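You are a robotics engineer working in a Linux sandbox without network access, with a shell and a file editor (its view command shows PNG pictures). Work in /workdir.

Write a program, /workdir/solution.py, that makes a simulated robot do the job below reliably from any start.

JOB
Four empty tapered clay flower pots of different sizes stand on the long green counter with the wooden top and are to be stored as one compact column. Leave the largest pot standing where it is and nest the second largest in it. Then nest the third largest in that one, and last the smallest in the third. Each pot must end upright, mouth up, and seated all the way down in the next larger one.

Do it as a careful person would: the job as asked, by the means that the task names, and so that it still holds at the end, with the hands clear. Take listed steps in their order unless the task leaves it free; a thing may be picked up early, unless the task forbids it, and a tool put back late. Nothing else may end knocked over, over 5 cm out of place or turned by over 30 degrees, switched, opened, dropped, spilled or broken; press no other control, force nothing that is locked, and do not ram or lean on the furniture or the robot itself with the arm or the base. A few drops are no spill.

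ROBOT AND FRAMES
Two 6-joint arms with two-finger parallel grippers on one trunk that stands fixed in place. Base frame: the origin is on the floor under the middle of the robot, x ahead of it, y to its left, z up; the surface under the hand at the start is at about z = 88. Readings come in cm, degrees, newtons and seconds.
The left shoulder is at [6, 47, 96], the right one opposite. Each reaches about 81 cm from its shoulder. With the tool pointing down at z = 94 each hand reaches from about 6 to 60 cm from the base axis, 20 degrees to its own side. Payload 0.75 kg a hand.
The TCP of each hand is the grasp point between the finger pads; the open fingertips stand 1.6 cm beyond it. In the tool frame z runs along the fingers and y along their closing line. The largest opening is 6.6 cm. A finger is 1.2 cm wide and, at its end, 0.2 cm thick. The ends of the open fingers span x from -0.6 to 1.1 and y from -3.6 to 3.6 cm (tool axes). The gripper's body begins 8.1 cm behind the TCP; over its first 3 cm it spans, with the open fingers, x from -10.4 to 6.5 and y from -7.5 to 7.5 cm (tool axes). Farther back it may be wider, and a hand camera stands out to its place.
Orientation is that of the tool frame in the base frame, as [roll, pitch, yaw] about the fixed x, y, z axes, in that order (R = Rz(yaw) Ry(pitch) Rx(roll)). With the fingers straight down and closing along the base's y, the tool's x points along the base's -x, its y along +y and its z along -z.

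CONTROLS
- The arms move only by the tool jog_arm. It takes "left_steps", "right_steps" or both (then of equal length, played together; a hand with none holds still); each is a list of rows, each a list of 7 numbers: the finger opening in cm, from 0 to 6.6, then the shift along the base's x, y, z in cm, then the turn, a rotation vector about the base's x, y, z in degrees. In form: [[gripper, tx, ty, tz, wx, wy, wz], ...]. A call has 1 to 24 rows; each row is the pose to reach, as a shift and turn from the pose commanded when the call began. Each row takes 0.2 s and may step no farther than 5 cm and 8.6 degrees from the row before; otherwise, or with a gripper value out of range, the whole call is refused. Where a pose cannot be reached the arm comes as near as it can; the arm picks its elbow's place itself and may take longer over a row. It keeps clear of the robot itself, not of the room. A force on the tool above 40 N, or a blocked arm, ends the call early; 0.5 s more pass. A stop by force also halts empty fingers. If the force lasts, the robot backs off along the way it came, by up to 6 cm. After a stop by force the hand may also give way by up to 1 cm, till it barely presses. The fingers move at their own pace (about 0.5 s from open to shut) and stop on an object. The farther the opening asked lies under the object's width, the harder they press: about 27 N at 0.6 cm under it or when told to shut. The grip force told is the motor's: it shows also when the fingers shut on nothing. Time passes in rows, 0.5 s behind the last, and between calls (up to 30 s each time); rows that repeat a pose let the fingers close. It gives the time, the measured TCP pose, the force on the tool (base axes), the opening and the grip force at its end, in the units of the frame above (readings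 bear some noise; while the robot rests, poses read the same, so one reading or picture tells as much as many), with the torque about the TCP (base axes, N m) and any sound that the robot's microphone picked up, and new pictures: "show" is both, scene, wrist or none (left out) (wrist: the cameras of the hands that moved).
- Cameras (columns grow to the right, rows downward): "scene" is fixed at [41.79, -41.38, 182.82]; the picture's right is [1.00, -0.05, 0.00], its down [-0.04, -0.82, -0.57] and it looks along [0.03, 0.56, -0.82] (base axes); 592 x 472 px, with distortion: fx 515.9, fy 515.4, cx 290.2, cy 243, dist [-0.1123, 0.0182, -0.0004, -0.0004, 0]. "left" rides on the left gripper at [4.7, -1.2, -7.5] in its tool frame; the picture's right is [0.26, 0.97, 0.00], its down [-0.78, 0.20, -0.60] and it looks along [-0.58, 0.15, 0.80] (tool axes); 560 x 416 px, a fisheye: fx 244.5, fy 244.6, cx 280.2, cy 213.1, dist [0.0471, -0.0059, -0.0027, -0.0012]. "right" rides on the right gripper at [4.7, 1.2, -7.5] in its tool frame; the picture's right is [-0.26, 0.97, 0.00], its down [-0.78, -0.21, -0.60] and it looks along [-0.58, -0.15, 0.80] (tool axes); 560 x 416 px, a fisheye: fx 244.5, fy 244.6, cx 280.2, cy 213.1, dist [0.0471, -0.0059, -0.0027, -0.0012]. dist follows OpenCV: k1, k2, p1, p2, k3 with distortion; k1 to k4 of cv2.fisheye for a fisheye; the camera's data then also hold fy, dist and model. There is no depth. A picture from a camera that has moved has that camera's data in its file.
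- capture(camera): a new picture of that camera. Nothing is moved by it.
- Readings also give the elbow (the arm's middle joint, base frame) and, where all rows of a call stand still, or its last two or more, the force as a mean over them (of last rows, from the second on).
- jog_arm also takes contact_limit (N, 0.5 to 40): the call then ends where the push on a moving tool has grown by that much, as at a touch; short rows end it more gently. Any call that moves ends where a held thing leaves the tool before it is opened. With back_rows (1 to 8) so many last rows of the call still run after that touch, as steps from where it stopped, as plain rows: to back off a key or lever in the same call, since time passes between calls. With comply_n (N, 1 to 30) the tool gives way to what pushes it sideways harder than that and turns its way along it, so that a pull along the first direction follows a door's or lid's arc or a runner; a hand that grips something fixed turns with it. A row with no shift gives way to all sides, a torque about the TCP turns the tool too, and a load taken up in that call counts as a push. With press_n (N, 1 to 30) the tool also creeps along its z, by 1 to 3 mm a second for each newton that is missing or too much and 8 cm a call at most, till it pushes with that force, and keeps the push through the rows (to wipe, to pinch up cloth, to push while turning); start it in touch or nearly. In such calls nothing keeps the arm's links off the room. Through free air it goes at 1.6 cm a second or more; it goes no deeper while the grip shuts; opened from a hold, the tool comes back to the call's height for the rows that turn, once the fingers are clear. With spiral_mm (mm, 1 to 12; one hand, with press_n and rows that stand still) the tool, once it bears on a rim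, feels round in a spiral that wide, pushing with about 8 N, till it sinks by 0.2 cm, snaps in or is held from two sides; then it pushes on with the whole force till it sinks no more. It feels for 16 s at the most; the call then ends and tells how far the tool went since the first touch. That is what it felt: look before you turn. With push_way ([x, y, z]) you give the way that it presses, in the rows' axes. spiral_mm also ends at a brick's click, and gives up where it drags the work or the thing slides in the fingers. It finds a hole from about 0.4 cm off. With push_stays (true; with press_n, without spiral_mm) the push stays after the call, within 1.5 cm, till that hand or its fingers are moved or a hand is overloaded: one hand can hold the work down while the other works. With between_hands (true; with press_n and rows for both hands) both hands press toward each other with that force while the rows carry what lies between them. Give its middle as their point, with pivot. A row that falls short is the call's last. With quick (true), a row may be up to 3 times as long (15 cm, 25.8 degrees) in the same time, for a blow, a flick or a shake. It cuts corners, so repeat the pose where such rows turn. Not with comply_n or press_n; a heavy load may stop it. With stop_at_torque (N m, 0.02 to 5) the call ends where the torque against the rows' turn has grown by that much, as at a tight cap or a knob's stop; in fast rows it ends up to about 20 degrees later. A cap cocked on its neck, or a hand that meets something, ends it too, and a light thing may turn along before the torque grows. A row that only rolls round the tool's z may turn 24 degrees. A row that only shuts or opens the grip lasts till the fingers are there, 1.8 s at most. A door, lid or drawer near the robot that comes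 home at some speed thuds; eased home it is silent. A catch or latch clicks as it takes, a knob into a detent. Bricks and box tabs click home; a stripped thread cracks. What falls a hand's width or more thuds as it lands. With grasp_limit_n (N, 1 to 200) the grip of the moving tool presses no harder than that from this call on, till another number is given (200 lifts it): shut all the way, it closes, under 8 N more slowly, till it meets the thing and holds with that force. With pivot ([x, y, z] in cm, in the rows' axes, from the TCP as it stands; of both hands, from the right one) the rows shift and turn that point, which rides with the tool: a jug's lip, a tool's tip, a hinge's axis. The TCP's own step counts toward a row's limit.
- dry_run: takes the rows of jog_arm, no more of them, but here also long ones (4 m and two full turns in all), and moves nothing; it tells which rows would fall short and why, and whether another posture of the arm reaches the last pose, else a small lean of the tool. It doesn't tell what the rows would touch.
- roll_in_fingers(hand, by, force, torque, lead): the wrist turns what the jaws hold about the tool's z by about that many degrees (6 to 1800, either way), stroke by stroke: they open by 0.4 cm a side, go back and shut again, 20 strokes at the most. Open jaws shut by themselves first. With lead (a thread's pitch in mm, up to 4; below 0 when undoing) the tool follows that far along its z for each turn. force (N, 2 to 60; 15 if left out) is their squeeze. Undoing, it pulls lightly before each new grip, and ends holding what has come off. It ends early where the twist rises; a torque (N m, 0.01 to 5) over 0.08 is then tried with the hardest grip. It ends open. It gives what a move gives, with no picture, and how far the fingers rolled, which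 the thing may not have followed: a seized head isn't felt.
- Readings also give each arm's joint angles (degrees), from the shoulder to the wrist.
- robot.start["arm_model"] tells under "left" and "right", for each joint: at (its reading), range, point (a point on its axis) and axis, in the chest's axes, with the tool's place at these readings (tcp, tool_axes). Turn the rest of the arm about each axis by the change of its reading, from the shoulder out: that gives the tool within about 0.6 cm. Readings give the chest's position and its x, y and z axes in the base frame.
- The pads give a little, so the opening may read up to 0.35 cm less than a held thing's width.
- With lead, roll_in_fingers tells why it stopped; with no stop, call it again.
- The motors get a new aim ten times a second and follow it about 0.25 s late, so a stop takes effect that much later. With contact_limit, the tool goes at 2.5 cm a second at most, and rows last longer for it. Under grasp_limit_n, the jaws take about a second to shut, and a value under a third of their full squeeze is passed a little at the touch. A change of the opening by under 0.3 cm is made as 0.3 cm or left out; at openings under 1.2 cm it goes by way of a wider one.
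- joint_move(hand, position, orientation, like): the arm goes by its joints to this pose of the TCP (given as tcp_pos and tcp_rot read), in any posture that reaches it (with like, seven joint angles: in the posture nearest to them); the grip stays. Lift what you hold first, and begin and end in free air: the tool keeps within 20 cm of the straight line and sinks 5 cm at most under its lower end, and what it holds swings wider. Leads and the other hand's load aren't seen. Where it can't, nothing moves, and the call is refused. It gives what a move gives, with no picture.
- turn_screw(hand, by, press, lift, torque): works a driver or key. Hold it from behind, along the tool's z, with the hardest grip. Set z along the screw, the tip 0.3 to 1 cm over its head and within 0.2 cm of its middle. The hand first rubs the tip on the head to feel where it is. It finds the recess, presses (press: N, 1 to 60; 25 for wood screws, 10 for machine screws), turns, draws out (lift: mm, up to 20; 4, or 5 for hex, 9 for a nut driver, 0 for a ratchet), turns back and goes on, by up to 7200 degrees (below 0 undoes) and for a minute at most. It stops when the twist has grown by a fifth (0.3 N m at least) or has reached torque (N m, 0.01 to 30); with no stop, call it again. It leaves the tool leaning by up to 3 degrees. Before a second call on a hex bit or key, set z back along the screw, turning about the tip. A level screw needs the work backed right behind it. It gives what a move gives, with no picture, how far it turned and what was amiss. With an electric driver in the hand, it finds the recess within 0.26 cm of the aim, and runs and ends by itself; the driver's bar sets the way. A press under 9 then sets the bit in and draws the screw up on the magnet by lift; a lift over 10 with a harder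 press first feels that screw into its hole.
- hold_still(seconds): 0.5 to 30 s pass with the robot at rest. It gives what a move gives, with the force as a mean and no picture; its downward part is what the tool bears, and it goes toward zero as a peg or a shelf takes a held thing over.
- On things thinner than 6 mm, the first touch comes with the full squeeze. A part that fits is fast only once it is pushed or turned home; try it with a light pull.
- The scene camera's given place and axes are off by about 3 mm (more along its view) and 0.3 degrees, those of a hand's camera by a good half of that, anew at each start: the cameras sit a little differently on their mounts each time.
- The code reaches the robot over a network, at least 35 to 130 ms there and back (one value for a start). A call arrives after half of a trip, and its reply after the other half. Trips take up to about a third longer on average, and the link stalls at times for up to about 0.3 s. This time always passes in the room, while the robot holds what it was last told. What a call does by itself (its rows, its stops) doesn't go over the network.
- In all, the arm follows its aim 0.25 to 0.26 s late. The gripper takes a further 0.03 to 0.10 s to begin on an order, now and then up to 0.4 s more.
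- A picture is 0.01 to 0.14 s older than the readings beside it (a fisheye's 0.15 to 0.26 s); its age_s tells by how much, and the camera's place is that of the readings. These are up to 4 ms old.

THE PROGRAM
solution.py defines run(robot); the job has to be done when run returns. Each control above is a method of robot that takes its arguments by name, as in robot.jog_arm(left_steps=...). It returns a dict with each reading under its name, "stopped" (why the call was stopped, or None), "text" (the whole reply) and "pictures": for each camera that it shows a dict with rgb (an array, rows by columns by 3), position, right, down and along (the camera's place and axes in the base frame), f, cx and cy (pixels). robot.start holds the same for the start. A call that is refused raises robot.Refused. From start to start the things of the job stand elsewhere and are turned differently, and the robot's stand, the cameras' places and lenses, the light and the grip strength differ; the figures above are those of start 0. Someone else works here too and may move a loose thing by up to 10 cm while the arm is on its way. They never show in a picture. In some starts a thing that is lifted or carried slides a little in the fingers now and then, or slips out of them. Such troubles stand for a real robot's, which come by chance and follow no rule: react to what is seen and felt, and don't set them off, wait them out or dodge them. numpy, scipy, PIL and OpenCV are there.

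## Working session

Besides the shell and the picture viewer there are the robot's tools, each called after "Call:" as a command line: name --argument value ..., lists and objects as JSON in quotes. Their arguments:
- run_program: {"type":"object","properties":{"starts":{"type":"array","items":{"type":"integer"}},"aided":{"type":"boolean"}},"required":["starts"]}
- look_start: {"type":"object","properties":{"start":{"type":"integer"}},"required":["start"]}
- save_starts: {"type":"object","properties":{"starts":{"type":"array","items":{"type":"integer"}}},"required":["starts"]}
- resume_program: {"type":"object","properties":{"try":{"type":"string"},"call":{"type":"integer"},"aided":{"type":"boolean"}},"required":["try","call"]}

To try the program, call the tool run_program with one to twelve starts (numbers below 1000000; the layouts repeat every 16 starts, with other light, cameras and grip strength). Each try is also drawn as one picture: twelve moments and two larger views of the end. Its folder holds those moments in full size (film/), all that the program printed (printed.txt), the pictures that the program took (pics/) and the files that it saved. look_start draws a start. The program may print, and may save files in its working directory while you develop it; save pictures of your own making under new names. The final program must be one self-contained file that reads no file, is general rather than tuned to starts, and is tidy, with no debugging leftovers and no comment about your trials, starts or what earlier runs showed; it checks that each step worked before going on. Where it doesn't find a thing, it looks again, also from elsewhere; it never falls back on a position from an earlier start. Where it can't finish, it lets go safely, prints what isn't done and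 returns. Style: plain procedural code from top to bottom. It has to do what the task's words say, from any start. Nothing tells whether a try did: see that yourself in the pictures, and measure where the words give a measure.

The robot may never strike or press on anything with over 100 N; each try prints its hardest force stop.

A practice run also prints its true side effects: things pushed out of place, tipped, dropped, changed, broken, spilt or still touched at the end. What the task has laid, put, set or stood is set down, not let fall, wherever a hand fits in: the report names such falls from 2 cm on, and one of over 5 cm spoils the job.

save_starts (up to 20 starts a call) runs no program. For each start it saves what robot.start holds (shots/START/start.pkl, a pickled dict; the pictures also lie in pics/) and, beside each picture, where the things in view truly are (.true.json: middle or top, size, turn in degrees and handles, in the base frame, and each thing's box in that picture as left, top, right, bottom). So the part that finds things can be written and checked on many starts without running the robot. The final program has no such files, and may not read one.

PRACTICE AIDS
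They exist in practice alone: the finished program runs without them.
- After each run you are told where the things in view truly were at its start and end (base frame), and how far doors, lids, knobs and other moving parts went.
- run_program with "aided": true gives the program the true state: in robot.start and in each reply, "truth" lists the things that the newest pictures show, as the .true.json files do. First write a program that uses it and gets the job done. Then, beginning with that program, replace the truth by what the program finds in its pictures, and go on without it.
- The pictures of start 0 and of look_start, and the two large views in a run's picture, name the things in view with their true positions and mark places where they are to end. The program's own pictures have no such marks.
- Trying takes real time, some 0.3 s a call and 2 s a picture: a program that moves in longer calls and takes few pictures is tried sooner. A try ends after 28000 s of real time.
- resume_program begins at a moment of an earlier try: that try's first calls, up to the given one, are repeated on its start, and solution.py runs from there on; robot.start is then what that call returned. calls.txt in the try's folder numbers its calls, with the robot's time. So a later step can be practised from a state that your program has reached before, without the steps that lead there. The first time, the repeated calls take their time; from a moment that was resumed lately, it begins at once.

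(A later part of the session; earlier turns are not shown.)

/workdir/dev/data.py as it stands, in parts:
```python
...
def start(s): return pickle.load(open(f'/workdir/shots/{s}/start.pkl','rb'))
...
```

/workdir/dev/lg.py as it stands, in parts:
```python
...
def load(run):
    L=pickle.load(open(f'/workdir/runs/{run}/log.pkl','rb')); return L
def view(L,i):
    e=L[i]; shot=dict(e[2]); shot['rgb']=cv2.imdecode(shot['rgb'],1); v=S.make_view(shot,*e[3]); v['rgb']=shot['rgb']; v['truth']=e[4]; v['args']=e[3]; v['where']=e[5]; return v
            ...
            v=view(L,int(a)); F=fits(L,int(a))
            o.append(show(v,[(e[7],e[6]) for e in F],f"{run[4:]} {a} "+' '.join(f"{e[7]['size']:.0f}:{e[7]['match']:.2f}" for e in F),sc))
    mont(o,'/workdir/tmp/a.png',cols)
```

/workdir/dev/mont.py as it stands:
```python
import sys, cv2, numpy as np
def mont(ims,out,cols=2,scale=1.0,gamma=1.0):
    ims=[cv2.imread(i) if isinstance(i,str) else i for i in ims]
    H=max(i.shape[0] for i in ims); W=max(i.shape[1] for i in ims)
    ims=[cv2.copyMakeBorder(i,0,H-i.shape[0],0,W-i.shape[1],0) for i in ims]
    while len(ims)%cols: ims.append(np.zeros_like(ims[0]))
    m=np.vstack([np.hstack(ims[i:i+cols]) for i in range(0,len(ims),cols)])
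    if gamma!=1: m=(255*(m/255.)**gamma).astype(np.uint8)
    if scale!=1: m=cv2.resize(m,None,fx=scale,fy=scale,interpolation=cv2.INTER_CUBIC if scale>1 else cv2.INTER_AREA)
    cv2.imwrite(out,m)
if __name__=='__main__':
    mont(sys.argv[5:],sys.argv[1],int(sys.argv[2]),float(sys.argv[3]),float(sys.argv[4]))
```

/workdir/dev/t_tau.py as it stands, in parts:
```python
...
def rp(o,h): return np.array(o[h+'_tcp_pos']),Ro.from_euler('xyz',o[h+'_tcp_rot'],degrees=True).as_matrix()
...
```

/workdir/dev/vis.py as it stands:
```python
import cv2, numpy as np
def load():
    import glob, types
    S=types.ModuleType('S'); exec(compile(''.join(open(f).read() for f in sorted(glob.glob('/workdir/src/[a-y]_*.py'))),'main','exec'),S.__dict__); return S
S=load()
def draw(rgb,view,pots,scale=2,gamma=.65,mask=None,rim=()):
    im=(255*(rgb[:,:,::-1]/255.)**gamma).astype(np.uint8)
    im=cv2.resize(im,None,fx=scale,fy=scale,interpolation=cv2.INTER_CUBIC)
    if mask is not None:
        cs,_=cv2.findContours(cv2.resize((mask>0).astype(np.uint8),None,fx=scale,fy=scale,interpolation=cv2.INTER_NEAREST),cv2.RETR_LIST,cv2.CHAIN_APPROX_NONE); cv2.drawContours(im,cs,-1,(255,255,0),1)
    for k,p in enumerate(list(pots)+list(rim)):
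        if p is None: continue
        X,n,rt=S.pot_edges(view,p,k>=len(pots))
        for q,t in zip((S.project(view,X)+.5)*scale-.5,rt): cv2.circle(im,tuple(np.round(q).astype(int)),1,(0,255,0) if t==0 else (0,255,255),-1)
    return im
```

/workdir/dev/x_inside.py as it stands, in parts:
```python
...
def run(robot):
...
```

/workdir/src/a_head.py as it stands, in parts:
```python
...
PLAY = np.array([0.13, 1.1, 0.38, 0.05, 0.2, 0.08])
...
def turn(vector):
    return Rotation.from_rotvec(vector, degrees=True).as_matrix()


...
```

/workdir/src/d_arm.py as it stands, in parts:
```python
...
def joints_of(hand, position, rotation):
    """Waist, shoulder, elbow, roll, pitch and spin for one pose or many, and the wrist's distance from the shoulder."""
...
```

```bash
cd /workdir/dev && grep -n "look_into_column tcp" ../runs/011_start{13,3}/trace.txt | cut -c1-90; cat > raw.py <<'E'
from lg import *
o=[]; sc=2; cols=2
for a in sys.argv[1:]:
    if a.startswith('x'): sc=float(a[1:])
    elif a.startswith('c'): cols=int(a[1:])
    elif '_' in a: L=load(a); run=a
    else:
        v=view(L,int(a)); im=(255*(v['rgb'][:,:,::-1]/255.)**.6).astype(np.uint8)[10:330,110:450]
        im=cv2.resize(im,None,fx=sc,fy=sc,interpolation=cv2.INTER_CUBIC); cv2.putText(im,f'{run[4:]} {a}',(5,18),0,.55,(255,255,255),2); o.append(im)
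mont(o,'/workdir/tmp/a.png',cols)
E
python raw.py x1.8 011_start13 48 73 120 011_start3 96
```

```text
Traceback (most recent call last):
  File "/workdir/dev/raw.py", line 8, in <module>
    v=view(L,int(a)); im=(255*(v['rgb'][:,:,::-1]/255.)**.6).astype(np.uint8)[10:330,110:450]
  File "/workdir/dev/lg.py", line 7, in view
    e=L[i]; shot=dict(e[2]); shot['rgb']=cv2.imdecode(shot['rgb'],1); v=S.make_view(shot,*e[3]); v['rgb']=shot['rgb']; v['truth']=e[4]; v['args']=e[3]; v['where']=e[5]; return v
                                                      ~~~~^^^^^^^
KeyError: 'rgb'
```

```bash
cd /workdir/dev && grep -h "look_into_column" ../runs/011_start{13,3}/trace.txt | grep view | cut -c1-90
```

```text
#35 view 45 hand_view<look_into_column<settle tcp [48.7 -14.5 106.6] open 3.0  11:[48.6 -1
#52 view 70 hand_view<look_into_column<settle tcp [47.9 -15.1 107.1] open 2.95  11:[48.5 -
#86 view 120 hand_view<look_into_column<settle tcp [49.0 -14.9 107.1] open 3.0  11:[50.6 -
#132 view 184 hand_view<look_into_column<settle tcp [50.5 -14.4 107.3] open 3.05  11:[50.7
#136 view 191 hand_view<look_into_column<settle tcp [49.3 -15.3 110.2] open 3.05  11:[50.7
#148 view 209 hand_view<look_into_column<settle tcp [14.8 -38.0 125.9] open 3.05  9:[50.8 
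#150 view 214 hand_view<look_into_column<settle tcp [14.1 -39.2 125.8] open 3.05  9:[50.8 
#152 view 219 hand_view<look_into_column<settle tcp [13.4 -41.9 125.0] open 3.05  9:[50.8 
#34 view 45 hand_view<look_into_column<settle tcp [45.6 0.6 107.3] open 3.03  11:[48.0 -1.
#68 view 96 hand_view<look_into_column<settle tcp [46.5 -3.7 106.3] open 3.03  11:[48.7 -0
#87 view 123 hand_view<look_into_column<settle tcp [46.3 -2.9 107.3] open 2.99  11:[48.6 -
#119 view 172 hand_view<look_into_column<settle tcp [47.4 -2.5 107.6] open 3.03  11:[50.6 
#121 view 177 hand_view<look_into_column<settle tcp [46.2 -3.7 109.4] open 3.03  11:[50.6 
#123 view 182 hand_view<look_into_column<settle tcp [48.3 -1.6 106.0] open 3.03  11:[50.6 
```

```bash
cd /workdir/dev && python raw.py x1.8 011_start13 45 120 191 011_start3 96
```

```text
(no output)
```

View /workdir/tmp/a.png

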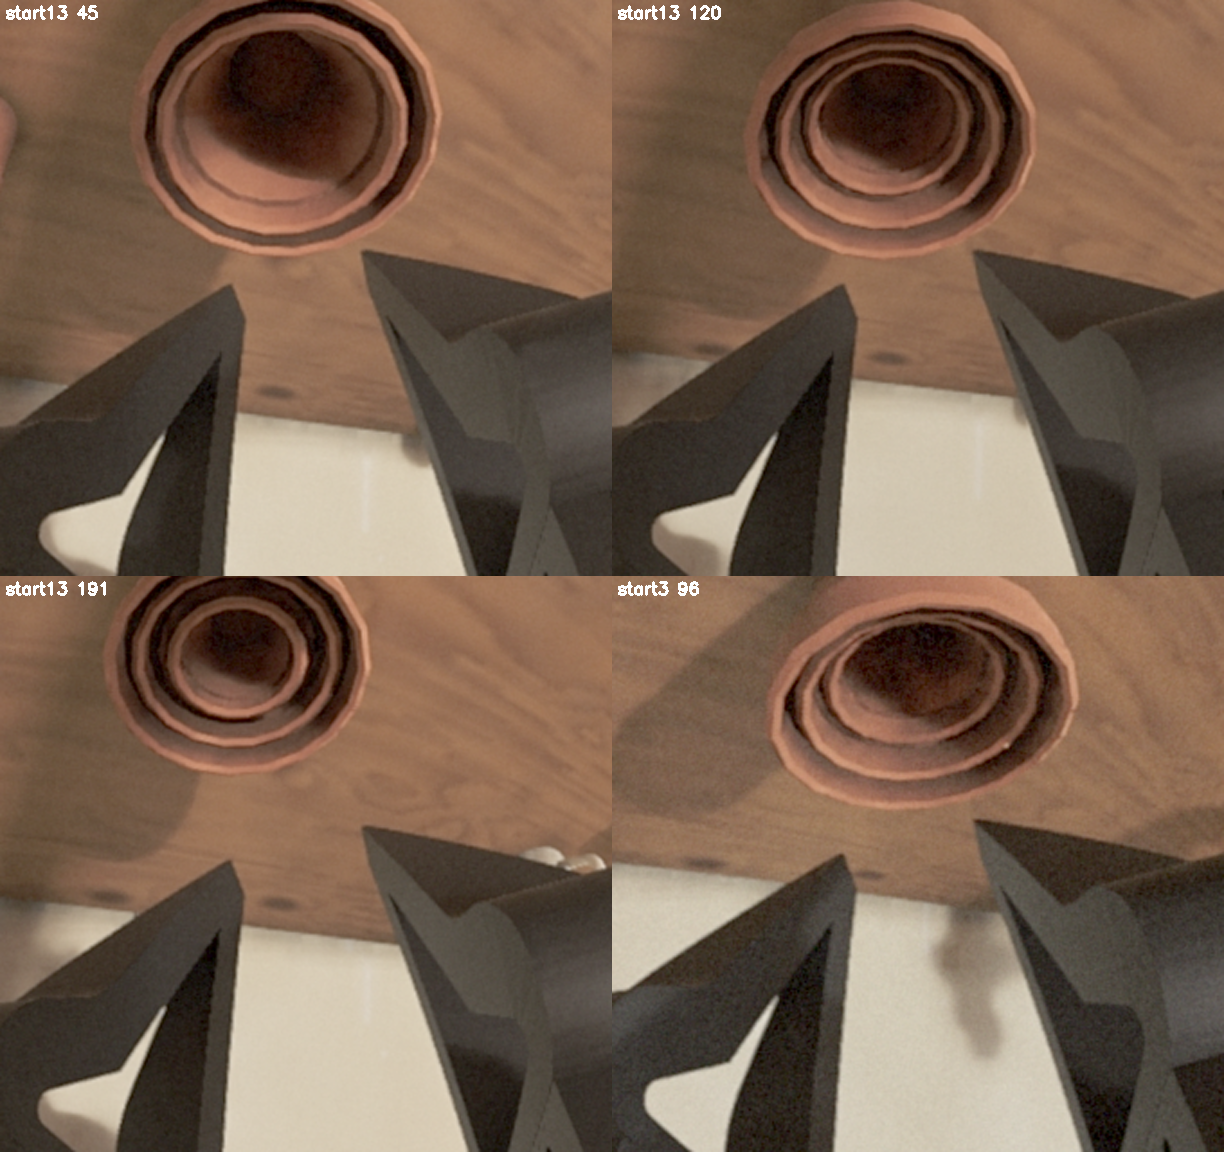

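```bash
cd /workdir/dev && grep -h "view" ../runs/011_start13/trace.txt | cut -c1-70 | sed -n 3,12p; cat > zoom.py <<'E'
from lg import *
L=load(sys.argv[1]); v=view(L,int(sys.argv[2])); x0,y0,x1,y1=map(int,sys.argv[3:7]); sc=float(sys.argv[7])
im=(255*(v['rgb'][:,:,::-1]/255.)**.8).astype(np.uint8)[y0:y1,x0:x1]; im=np.clip(im*1.4,0,255).astype(np.uint8)
cv2.imwrite('/workdir/tmp/a.png',cv2.resize(im,None,fx=sc,fy=sc,interpolation=cv2.INTER_CUBIC))
E
cat calib.py | head -60
```

```text
#8 view 7 hand_view<close_in<pick tcp [23.5 -1.3 101.4] open 3.0  11:[
#11 view 11 hand_view<close_in<pick tcp [25.9 6.2 99.2] open 3.0  11:[
#14 view 15 hand_view<close_in<pick tcp [25.9 6.0 96.1] open 3.0  11:[
#17 view 19 hand_view<pick<nest tcp [26.0 6.0 98.0] open 0.41  11:[48.
#20 view 23 hand_view<check<lower_into_column tcp [44.2 -23.7 109.6] o
#22 view 27 hand_view<check<lower_into_column tcp [45.5 -11.9 108.1] o
#24 view 31 hand_view<check<lower_into_column tcp [45.4 -12.3 103.5] o
#26 view 35 hand_view<check<lower_into_column tcp [45.9 -11.8 99.6] op
#35 view 45 hand_view<look_into_column<settle tcp [48.7 -14.5 106.6] o
#38 view 52 hand_view<close_in<squeeze_home tcp [46.0 -9.2 102.6] open
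from lg import *
from scipy.optimize import least_squares
import collections
runs=['008_start0','008_start8','009_start0','009_start13','009_start3','009_start8']
def edges(v,pot,yaw,sh):
    """polygon rim edges + round body; returns pts, tangents, kind"""
    D=pot['size']; wall,col,sw,fw=sh; R=S.align(S.UP,pot['axis']); m=pot['mouth']; ax=pot['axis']
    a=np.radians(np.arange(96)*3.75+1.875); k=np.round(a/(np.pi/8))*(np.pi/8); pr=1/np.cos(a-k)
    a=a+np.radians(yaw); k=k+np.radians(yaw)
    sp=np.stack([np.cos(a),np.sin(a),0*a],1)@R.T; tn=np.stack([-np.sin(k),np.cos(k),0*a],1)@R.T; nr=np.cross(tn,ax)
    P=[];T=[];K=[];O=[]
    out=m+sp*(pr*D/2)[:,None]; inn=m+sp*(pr*(D/2-wall))[:,None]
    return out,inn,out-col*D*ax,tn,nr
def model(v,pot,yaw,sh,sel=None):
    D=pot['size']; wall,col,sw,fw=sh
    out,inn,low,tn,nr=edges(v,pot,yaw,sh)
    b,bt,seen=(x[0] for x in S.cone_outline(v['eye'],pot['mouth'][None],pot['axis'][None],(sw/2*D,col*D),(fw/2*D,.9*D),64))
    P=np.vstack([out,inn,low,b]); T=np.vstack([tn,tn,tn,bt])
    if sel is None:
        face=np.sum(nr*S.unit(v['eye']-out),1)
        rays=b-v['eye']; to=v['eye']-pot['mouth']; rise=to@pot['axis']
        for dep in (0,col*D/2,col*D):
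            c=rays*((-dep-rise)/(rays@pot['axis']))[:,None]+to+dep*pot['axis']; seen=seen&(np.linalg.norm(c,axis=1)>D/2+.1)
        # collar bottom only where it is a silhouette against the counter
        rl=low-v['eye']; hid=np.zeros(96,bool)
        for s in np.linspace(0,1,8):
            dep=(col+s*(.9-col))*D; c=rl*((-dep-rise)/(rl@pot['axis']))[:,None]+to+dep*pot['axis']; hid|=np.linalg.norm(c,axis=1)<(sw+s*(fw-sw))*D/2+.1
        kind=np.r_[np.where(face<-.02,0,-1),np.where(face>-.35,1,-1),np.where((face>.02)&~hid,2,-1),np.where(seen,3,-1)]
        return P,T,kind
    return P[sel]
data=collections.defaultdict(list)
for r in runs:
    L=load(r); cnt=collections.Counter()
    for i,e in enumerate(L):
        if e[0]=='view' and 'pick' in e[5] and 'nest' in e[5]:
            F=fits(L,i)
            if not F or F[0][7]['match']<.7 or 'sight' not in F[0][8]: continue
            f=F[0][7]
            if cnt[f['size']]>=5: continue
            cnt[f['size']]+=1; v=view(L,i)
            t=[t for t in v['truth'] if t['name']=='clay pot' and 'centre' in t and round(t['size'][0])==f['size']]
            if t: data[f['size']].append((v,S.make_pot(f['size'],f['mouth'],f['axis']),t[0]['yaw'],S.open_to(v)))
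def moved(p,x): return S.make_pot(p['size'],p['mouth']+x[:3],S.turn([x[3],x[4],0])@p['axis'])
for D,V in data.items():
    sh=np.array([.4,.172,.915,.63]); pots=[d[1] for d in V]
    for reach in (5,4,3,2.5,2,2):
        H=np.zeros((4,4)); g=np.zeros(4); keep=[]; rs=collections.defaultdict(list)
        for (v,_,yaw,mask),p in zip(V,pots):
            P,T,kind=model(v,p,yaw,sh); sel=kind>=0; P,T,kind=P[sel],T[sel],kind[sel]
            px=S.project(v,P); n=S.unit(S.project(v,P+.01*T)-px)[:,::-1]*[1,-1]
            inw=np.where(kind[:,None]<=1,p['mouth'],p['mouth']-.4*D*p['axis'])-P
            n*=-np.sign(np.sum(n*(S.project(v,P+.01*inw)-px),1,keepdims=True))
            off,st,us=S.find_edges(v,mask,px,n,np.where(kind==1,-1,0),reach)
            J=np.stack([np.sum((S.project(v,model(v,moved(p,x[:5]),yaw,sh+x[5:],sel))-px)*n,1)/1e-3 for x in 1e-3*np.eye(9)],1)
            w=st*(st>.3)/(1+(off/(reach/2))**2)**2
            A=(J.T*w)@J+np.diag([.01]*5+[0]*4); b=(J.T*w)@off
            Ai=np.linalg.inv(A[:5,:5]); H+=A[5:,5:]-A[5:,:5]@Ai@A[:5,5:]; g+=b[5:]-A[5:,:5]@Ai@b[:5]; keep.append((Ai,A[:5,5:],b[:5]))
            for k in range(4): rs[k]+=list(off[(kind==k)&(st>.3)])
        ds=np.linalg.solve(H,g)*1.3; sh=sh+ds; pots=[moved(p,Ai@(b-B@ds)) for p,(Ai,B,b) in zip(pots,keep)]
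    print(D,len(V),sh.round(3),'col cm',(sh[1]*D).round(2),'step',((1-sh[2])*D/2).round(2),'rms',[f'{np.std(rs[k]):.2f}({len(rs[k])})' for k in range(4)],'shift',np.mean([(p['mouth']-d[1]['mouth'])@d[0]['axes'].T for p,d in zip(pots,V)],0).round(2))
```

```bash
cd /workdir/dev && python zoom.py 011_start13 19 170 30 490 330 3.5
```

```text
(no output)
```

View /workdir/tmp/a.png

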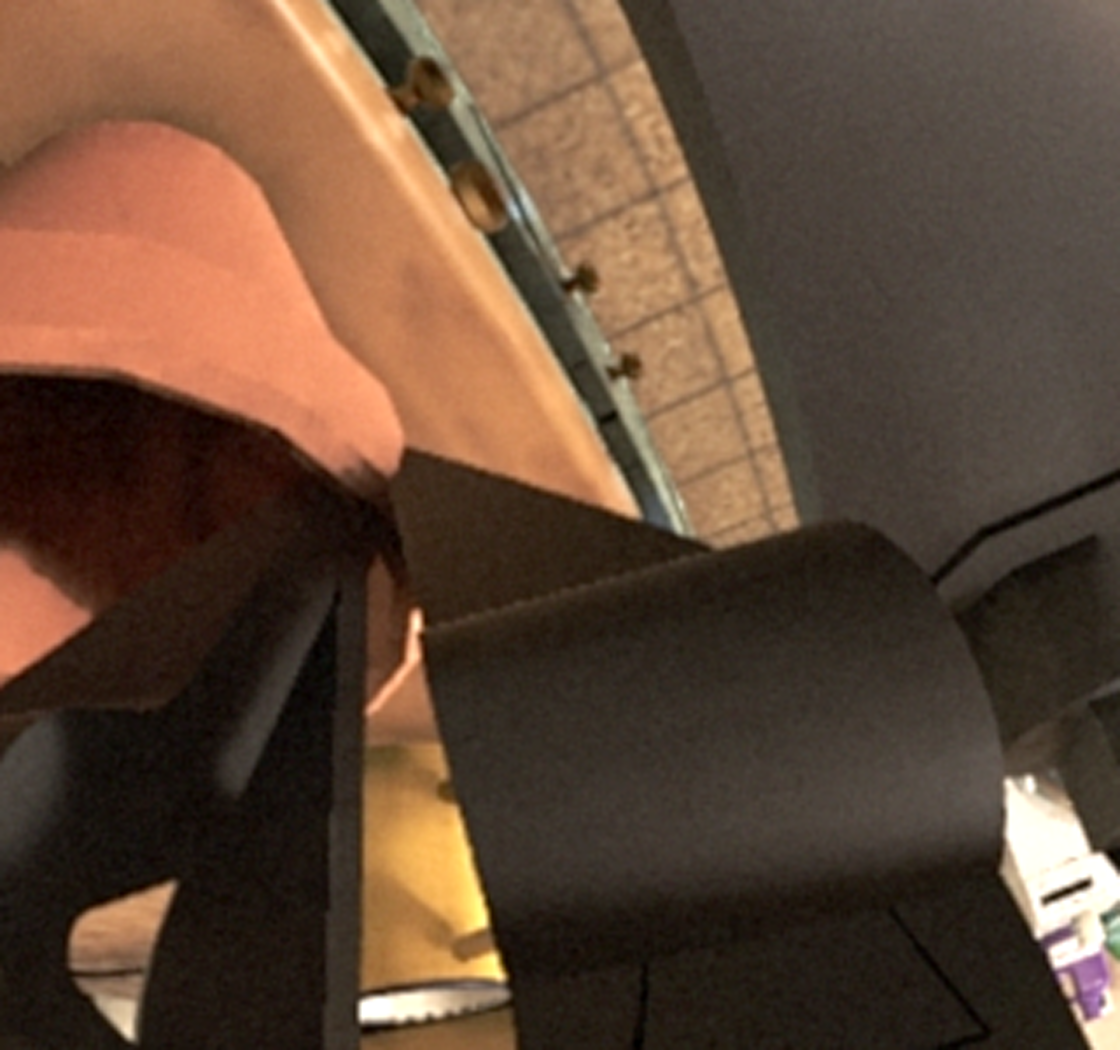

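```bash
cd /workdir/dev && cat > t_miss.py <<'E'
from lg import *
from t_tau import rp
np.set_printoptions(suppress=True,precision=2,linewidth=200,floatmode='fixed',sign=' ')
def collect(run):
    L=load(run); st=run.split('start')[1]
    s=pickle.load(open(f'/workdir/shots/{st}/start.pkl','rb')); last={h:rp(s,h) for h in S.HANDS}; out=[]; prev={h:None for h in S.HANDS}
    for e in L:
        if e[0]!='call' or e[2]!='jog_arm': continue
        k,o=e[3],e[4]; h='left' if 'left_steps' in k else 'right'; rows=np.array(k[h+'_steps'])
        if np.abs(rows[:,1:]).max()>0 and not(o['stopped'] or 'out of reach' in o['text']) and len(rows)>4 and np.allclose(rows[-2],rows[-3]):
            P=[(last[h][0]+r[1:4],S.turn(r[4:])@last[h][1]) for r in rows]
            J=np.array([S.joints_of(h,*p)[0] for p in P]); j0=S.joints_of(h,*last[h])[0]; j1=S.joints_of(h,*rp(o,h))[0]
            d=dict(run=run,h=h,n=e[1],move=J[-1]-j0,lead=J[-2]-J[-1],miss=j1-J[-1],q=j1,prev=prev[h],cart=rp(o,h)[0]-P[-1][0],op=o[h+'_opening'])
            out.append(d); prev[h]=d
        elif np.abs(rows[:,1:]).max()>0: prev[h]=None
        last[h]=rp(o,h)
    return out
if __name__=='__main__':
    D=[d for r in sys.argv[1:] for d in collect(r)]; D=[d for d in D if d['prev'] is not None]
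    print(len(D),'cart rms',np.sqrt(np.mean([d['cart']**2 for d in D],0)))
    for j in (0,1,2,4):
        y=np.array([d['miss'][j] for d in D]); 
        X=np.array([[d['lead'][j]/S.PLAY[j],d['prev']['miss'][j],d['prev']['lead'][j]/S.PLAY[j],np.clip(d['move'][j],-1,1),np.clip(d['move'][j],-5,5),d['move'][j],1] for d in D])
        m=np.abs(y)<2.5; c=np.linalg.lstsq(X[m],y[m],rcond=None)[0]; print(j,'sd',y[m].std().round(2),c,'res',(y-X@c)[m].std().round(2))
    for r in sys.argv[1:3]:
        print(r)
        for d in [d for d in D if d['run']==r and d['h']=='right'][:45]: print(d['n'],'move',d['move'][[1,2]],'lead',d['lead'][[1,2]],'miss',d['miss'][[1,2]],d['cart'])
E
python t_miss.py 011_start13 011_start3 011_start6 011_start8 010_start8
```

```text
Traceback (most recent call last):
  File "/workdir/dev/t_miss.py", line 19, in <module>
    D=[d for r in sys.argv[1:] for d in collect(r)]; D=[d for d in D if d['prev'] is not None]
                                        ~~~~~~~^^^
  File "/workdir/dev/t_miss.py", line 5, in collect
    L=load(run); st=run.split('start')[1]
  File "/workdir/dev/lg.py", line 5, in load
    L=pickle.load(open(f'/workdir/runs/{run}/log.pkl','rb')); return L
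                  ~~~~^^^^^^^^^^^^^^^^^^^^^^^^^^^^^^^^^^^^^
FileNotFoundError: [Errno 2] No such file or directory: '/workdir/runs/010_start8/log.pkl'
```

```bash
cd /workdir/dev && python t_miss.py 011_start13 011_start3 011_start6 011_start8
```

```text
241 cart rms [ 0.15  0.17  0.69]
0 sd 0.38 [ 0.04  0.03 -0.02  0.08 -0.08  0.03  0.00] res 0.28
1 sd 0.57 [ 0.07 -0.13 -0.12 -0.29 -0.03  0.03  0.07] res 0.5
2 sd 0.58 [ 0.05 -0.09 -0.04 -0.16  0.04 -0.01 -0.04] res 0.56
4 sd 0.44 [-0.00 -0.02 -0.01  0.01  0.00  0.01  0.07] res 0.42
011_start13
4 move [-0.32 -0.76] lead [-1.10 -0.38] miss [-0.38  0.02] [-0.08 -0.13  0.32]
7 move [ 21.84 -18.49] lead [ 1.10 -0.38] miss [ 0.14  0.29] [-0.09 -0.24 -0.37]
9 move [ 17.04 -22.00] lead [ 1.10 -0.38] miss [ 0.02  0.55] [-0.05  0.01 -0.30]
10 move [-0.02 -0.55] lead [-0.15 -0.38] miss [ 0.01 -0.12] [-0.06  0.10  0.08]
12 move [ 0.34  5.29] lead [ 1.10  0.38] miss [-0.20  0.61] [-0.06 -0.25 -0.19]
13 move [ 0.20 -0.61] lead [ 1.10 -0.38] miss [ 0.02 -0.12] [ 0.04  0.06  0.06]
16 move [-0.52 -3.36] lead [-1.10 -0.38] miss [ 0.54 -0.39] [ 0.09  0.02 -0.33]
21 move [ 12.19 -12.12] lead [ 1.10 -0.38] miss [ 0.36 -0.06] [ 0.09 -0.01 -0.30]
23 move [ 2.43  3.46] lead [ 1.10 -0.38] miss [-0.41  0.98] [-0.17 -0.11 -0.19]
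25 move [ 4.52 -0.47] lead [ 1.10 -0.38] miss [-0.07  0.38] [-0.18  0.13 -0.14]
27 move [ 0.52  1.61] lead [ 1.10  0.38] miss [-0.39  0.28] [-0.17 -0.10  0.15]
28 move [ 0.39 -0.28] lead [ 1.10 -0.38] miss [ 0.31 -0.63] [ 0.23  0.02  0.08]
29 move [-0.31  0.63] lead [-1.10  0.38] miss [ 0.07  0.08] [ 0.15  0.07 -0.04]
30 move [ 0.27  1.14] lead [ 1.10  0.38] miss [-0.53 -0.17] [-0.02  0.16  0.61]
32 move [-4.63 -0.60] lead [-1.10  0.38] miss [ 0.17  0.29] [ 0.04 -0.27 -0.39]
34 move [  7.52 -22.12] lead [ 1.10 -0.38] miss [ 0.69 -0.89] [ 0.18  0.30 -0.09]
37 move [ 3.30  7.04] lead [ 1.10 -0.38] miss [ 0.25 -0.06] [-0.31  0.00 -0.06]
39 move [ 2.95 -2.75] lead [ 1.10 -0.38] miss [-0.01  0.07] [ 0.01 -0.02 -0.01]
41 move [ 0.75  4.78] lead [ 1.10  0.38] miss [-0.56  1.00] [-0.10 -0.25 -0.05]
43 move [ 0.54 -1.10] lead [ 1.10 -0.38] miss [-0.11 -0.07] [ 0.00 -0.03  0.16]
44 move [ 0.11  0.07] lead [ 0.86  0.38] miss [ 0.06  0.10] [ 0.00 -0.03 -0.12]
48 move [-2.61 -2.65] lead [-1.10  0.38] miss [ 0.83 -0.35] [ 0.02  0.17 -0.62]
50 move [-12.78   6.11] lead [-1.10 -0.38] miss [ 0.77 -2.17] [ 0.23 -0.02  0.48]
51 move [-0.77  2.17] lead [-1.10  0.38] miss [ 0.02  0.08] [-0.04  0.02 -0.08]
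54 move [-9.72 26.09] lead [-1.10  0.38] miss [-0.84  0.17] [-0.14 -0.23  0.53]
56 move [ 15.31 -17.11] lead [ 1.10 -0.38] miss [ 0.36  0.30] [-0.14  0.17 -0.51]
57 move [-0.36 -0.30] lead [-1.10 -0.38] miss [-0.22  0.27] [-0.01 -0.08  0.06]
59 move [ 2.18  2.70] lead [ 1.10  0.38] miss [-0.18  0.53] [-0.24  0.05 -0.15]
61 move [-0.28  0.28] lead [-1.10  0.38] miss [ 0.22 -0.20] [ 0.20 -0.14 -0.07]
62 move [-0.22  0.20] lead [-1.10  0.38] miss [-0.18  0.03] [-0.20  0.17  0.10]
63 move [ 0.18 -0.03] lead [ 1.10 -0.25] miss [-0.01 -0.07] [ 0.06 -0.03  0.05]
66 move [-0.98 -2.76] lead [-1.10 -0.38] miss [ 0.56 -0.28] [ 0.16  0.02 -0.33]
68 move [-19.92  10.33] lead [-1.10 -0.38] miss [ 0.18 -1.05] [ 0.13  0.01  0.44]
70 move [ 12.68 -14.90] lead [ 1.10 -0.38] miss [ 0.16  0.54] [-0.09  0.04 -0.47]
71 move [-0.16 -0.54] lead [-1.10 -0.38] miss [ 0.13 -0.38] [ 0.08  0.08  0.14]
73 move [ 2.37  4.83] lead [ 1.10 -0.38] miss [-0.48  0.76] [-0.07 -0.26 -0.02]
75 move [ 4.57 -1.70] lead [ 1.10 -0.38] miss [-0.23  0.30] [-0.23  0.05  0.01]
77 move [ 1.98  0.04] lead [ 1.10  0.25] miss [-0.83  0.22] [-0.21  0.14  0.67]
78 move [ 0.83 -0.22] lead [ 1.10 -0.38] miss [-0.36 -0.49] [ 0.01  0.20  0.64]
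79 move [ 0.36  0.49] lead [ 1.10  0.38] miss [-0.39 -0.11] [ 0.06  0.15  0.49]
80 move [ 0.76  1.28] lead [ 1.10  0.38] miss [-0.99 -0.66] [ 0.11  0.19  1.35]
82 move [-4.70 -0.24] lead [-1.10  0.38] miss [ 2.28  1.37] [-0.00 -0.37 -3.03]
83 move [-2.28 -1.37] lead [-1.10 -0.38] miss [ 0.03 -0.26] [ 0.07 -0.00  0.12]
85 move [  1.23 -12.65] lead [ 1.10 -0.38] miss [ 0.30 -0.79] [ 0.02  0.07  0.16]
88 move [-45.71  66.80] lead [-1.10  0.38] miss [-1.77 -0.59] [-0.24 -0.18  1.07]
011_start3
6 move [-24.41   2.43] lead [-1.10  0.38] miss [-0.64 -1.23] [-0.33 -0.40  0.88]
7 move [ 0.64  1.23] lead [ 1.10  0.38] miss [ 1.18 -0.28] [ 0.35  0.11 -0.31]
38 move [ 43.50 -12.76] lead [ 1.10 -0.38] miss [ 0.70  0.89] [-0.14 -0.17 -1.05]
39 move [-0.70 -0.89] lead [-1.10 -0.38] miss [ 0.13 -0.13] [ 0.06  0.16  0.00]
41 move [ 13.79 -17.44] lead [ 1.10 -0.38] miss [-0.06  0.47] [-0.05  0.00 -0.19]
43 move [ 0.23  6.07] lead [ 1.10  0.38] miss [ 0.04 -0.13] [ 0.03 -0.11 -0.03]
45 move [-0.45  0.58] lead [-1.10  0.38] miss [ 0.18  0.14] [-0.09  0.11 -0.23]
46 move [-0.18 -0.14] lead [-1.10 -0.38] miss [-0.05  0.15] [-0.06  0.03 -0.04]
49 move [-1.12 -2.55] lead [-1.10 -0.38] miss [ 0.48 -0.39] [ 0.16  0.07 -0.18]
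51 move [-8.56 -4.67] lead [ 1.10 -0.38] miss [ 0.45 -1.07] [ 0.22  0.14  0.22]
53 move [  9.90 -12.11] lead [ 1.10 -0.38] miss [-0.11  0.60] [-0.06 -0.10 -0.31]
55 move [ 2.58  1.20] lead [ 1.10 -0.38] miss [-0.20  0.42] [-0.22  0.01 -0.07]
57 move [ 2.18  3.42] lead [ 1.10 -0.38] miss [-0.30  0.24] [ 0.07 -0.04  0.26]
59 move [ 1.90  0.01] lead [ 1.10  0.08] miss [-0.78 -0.13] [-0.14  0.06  0.91]
60 move [ 0.78  0.13] lead [ 1.10  0.38] miss [-0.79  0.20] [-0.03  0.09  0.82]
61 move [ 0.79 -0.20] lead [ 1.10 -0.38] miss [-0.56 -0.24] [-0.04  0.04  0.75]
62 move [ 0.90  1.41] lead [ 1.10  0.38] miss [-0.64 -0.55] [ 0.25  0.14  1.17]
64 move [-4.34  0.30] lead [-1.10  0.38] miss [ 2.61  1.46] [-0.08 -0.32 -3.92]
65 move [-2.61 -1.46] lead [-1.10 -0.38] miss [ 0.47 -0.61] [ 0.06  0.22 -0.07]
67 move [-6.73  3.65] lead [-1.10  0.38] miss [ 0.02 -0.41] [ 0.02 -0.09  0.12]
70 move [ 9.55 -5.17] lead [ 1.10 -0.38] miss [-0.46  0.27] [-0.18 -0.14  0.35]
72 move [ 2.76 -1.05] lead [ 1.10 -0.38] miss [ 0.38 -0.08] [ 0.10  0.05 -0.31]
73 move [-0.38  0.08] lead [-1.10  0.38] miss [ 0.27  0.13] [ 0.03 -0.05 -0.39]
74 move [-0.27 -0.13] lead [-1.10 -0.38] miss [-0.03  0.14] [ 0.03  0.02  0.00]
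76 move [ 1.35  3.44] lead [ 1.10  0.38] miss [-0.90  0.55] [-0.25 -0.08  0.57]
77 move [ 0.90 -0.55] lead [ 1.10 -0.38] miss [ 0.47 -0.55] [ 0.11  0.21 -0.10]
79 move [-0.94  1.55] lead [-1.10  0.38] miss [ 0.42 -0.17] [ 0.04 -0.07 -0.39]
80 move [-0.42  0.17] lead [-1.10  0.38] miss [-0.08  0.34] [ 0.02 -0.05 -0.05]
84 move [-4.14  0.24] lead [-1.10  0.38] miss [ 0.55 -1.04] [ 0.05  0.33  0.10]
86 move [ -3.53 -10.17] lead [ 1.10 -0.38] miss [ 0.18 -1.31] [ 0.02 -0.11  0.50]
89 move [-32.40  59.89] lead [-1.10  0.38] miss [-1.54  0.16] [-0.07 -0.32  0.91]
90 move [ 1.54 -0.16] lead [ 1.10 -0.38] miss [ 0.38  0.06] [-0.13  0.05 -0.31]
92 move [ 14.42 -14.96] lead [ 1.10 -0.38] miss [ 0.24  0.10] [-0.12 -0.03 -0.31]
93 move [-0.24 -0.10] lead [-1.10 -0.38] miss [-0.02  0.13] [ 0.04  0.08  0.04]
95 move [ 1.71  4.24] lead [ 1.10  0.38] miss [-0.38  0.18] [ 0.08 -0.26  0.13]
98 move [-1.75 -2.21] lead [-1.10 -0.38] miss [ 0.39 -0.17] [ 0.05  0.11 -0.19]
100 move [  8.87 -30.01] lead [ 1.10 -0.38] miss [ 0.33 -0.13] [-0.21  0.29 -0.22]
102 move [  9.30 -13.02] lead [ 1.10 -0.38] miss [ 0.24  0.22] [ 0.16 -0.01 -0.34]
104 move [ 2.44  1.25] lead [ 1.10 -0.38] miss [ 0.05 -0.09] [ 0.08 -0.09 -0.04]
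106 move [-0.16  6.59] lead [ 1.10 -0.38] miss [-1.37 -0.10] [-0.17  0.08  1.64]
107 move [ 1.37  0.10] lead [ 1.10  0.38] miss [-0.03  0.41] [-0.01 -0.25 -0.34]
108 move [ 0.03 -0.41] lead [ 0.26 -0.38] miss [ 0.01  0.42] [ 0.09 -0.11 -0.24]
110 move [ 3.37 -3.17] lead [ 1.10 -0.38] miss [-0.12 -1.17] [ 0.08  0.47  1.06]
111 move [ 0.12  1.17] lead [ 0.97  0.38] miss [-0.30 -0.58] [-0.24  0.34  0.72]
112 move [ 0.30  0.58] lead [ 1.10  0.38] miss [-0.35 -0.15] [-0.19  0.34  0.62]
```

```bash
cd /workdir/dev && sed -e "s/wall,col,sw,fw=sh/wall,col,sw,fw,od,idp=sh/" -e "s/return out,inn,out-col\*D\*ax,tn,nr/return out-od*ax,inn-idp*ax,out-col*D*ax,tn,nr/" -e "s/sh=np.array(\[.4,.172,.915,.63\])/sh=np.array([.43,.172,.93,.63,.1,0])/" -e "s/H=np.zeros((4,4)); g=np.zeros(4)/H=np.diag([0,0,0,1e5,0,1e5]); g=np.zeros(6)/" -e "s/np.eye(9)/np.eye(11)/" -e "s/\[.01\]\*5+\[0\]\*4/[.01]*5+[0]*6/" -e "s/^runs=.*/runs=['009_start0','009_start13','009_start3','009_start8','011_start3','011_start13','011_start6','011_start8']/" calib.py > calib2.py && python calib2.py; sed -i 's/H=np.diag(\[0,0,0,1e5,0,1e5\])/H=np.diag([0,0,0,1e6,0,0.])/' calib2.py;  python calib2.py
```

```text
9.0 12 [ 0.451  0.185  0.946  0.632 -0.05  -0.   ] col cm 1.66 step 0.24 rms ['0.85(361)', '0.46(450)', '0.76(102)', '0.49(333)'] shift [ 0.01 -0.05  0.18]
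7.0 17 [ 0.521  0.168  0.948  0.63   0.017 -0.   ] col cm 1.18 step 0.18 rms ['0.62(622)', '0.53(704)', '0.67(198)', '0.47(521)'] shift [ 0.01 -0.03  0.05]
6.0 5 [ 0.462  0.179  0.964  0.628 -0.019 -0.001] col cm 1.08 step 0.11 rms ['0.71(119)', '0.44(204)', '0.39(32)', '0.44(138)'] shift [ 0.06 -0.05  0.15]
9.0 12 [ 0.449  0.182  0.948  0.63  -0.076 -0.028] col cm 1.64 step 0.24 rms ['0.85(359)', '0.46(450)', '0.76(100)', '0.49(338)'] shift [ 0.01 -0.07  0.19]
7.0 17 [ 0.521  0.164  0.95   0.63  -0.008 -0.034] col cm 1.15 step 0.18 rms ['0.61(622)', '0.53(705)', '0.67(195)', '0.47(520)'] shift [ 0.   -0.05  0.07]
6.0 5 [ 0.453  0.153  0.975  0.63  -0.173 -0.17 ] col cm 0.92 step 0.07 rms ['0.71(118)', '0.45(203)', '0.34(10)', '0.45(146)'] shift [ 0.05 -0.19  0.3 ]
```

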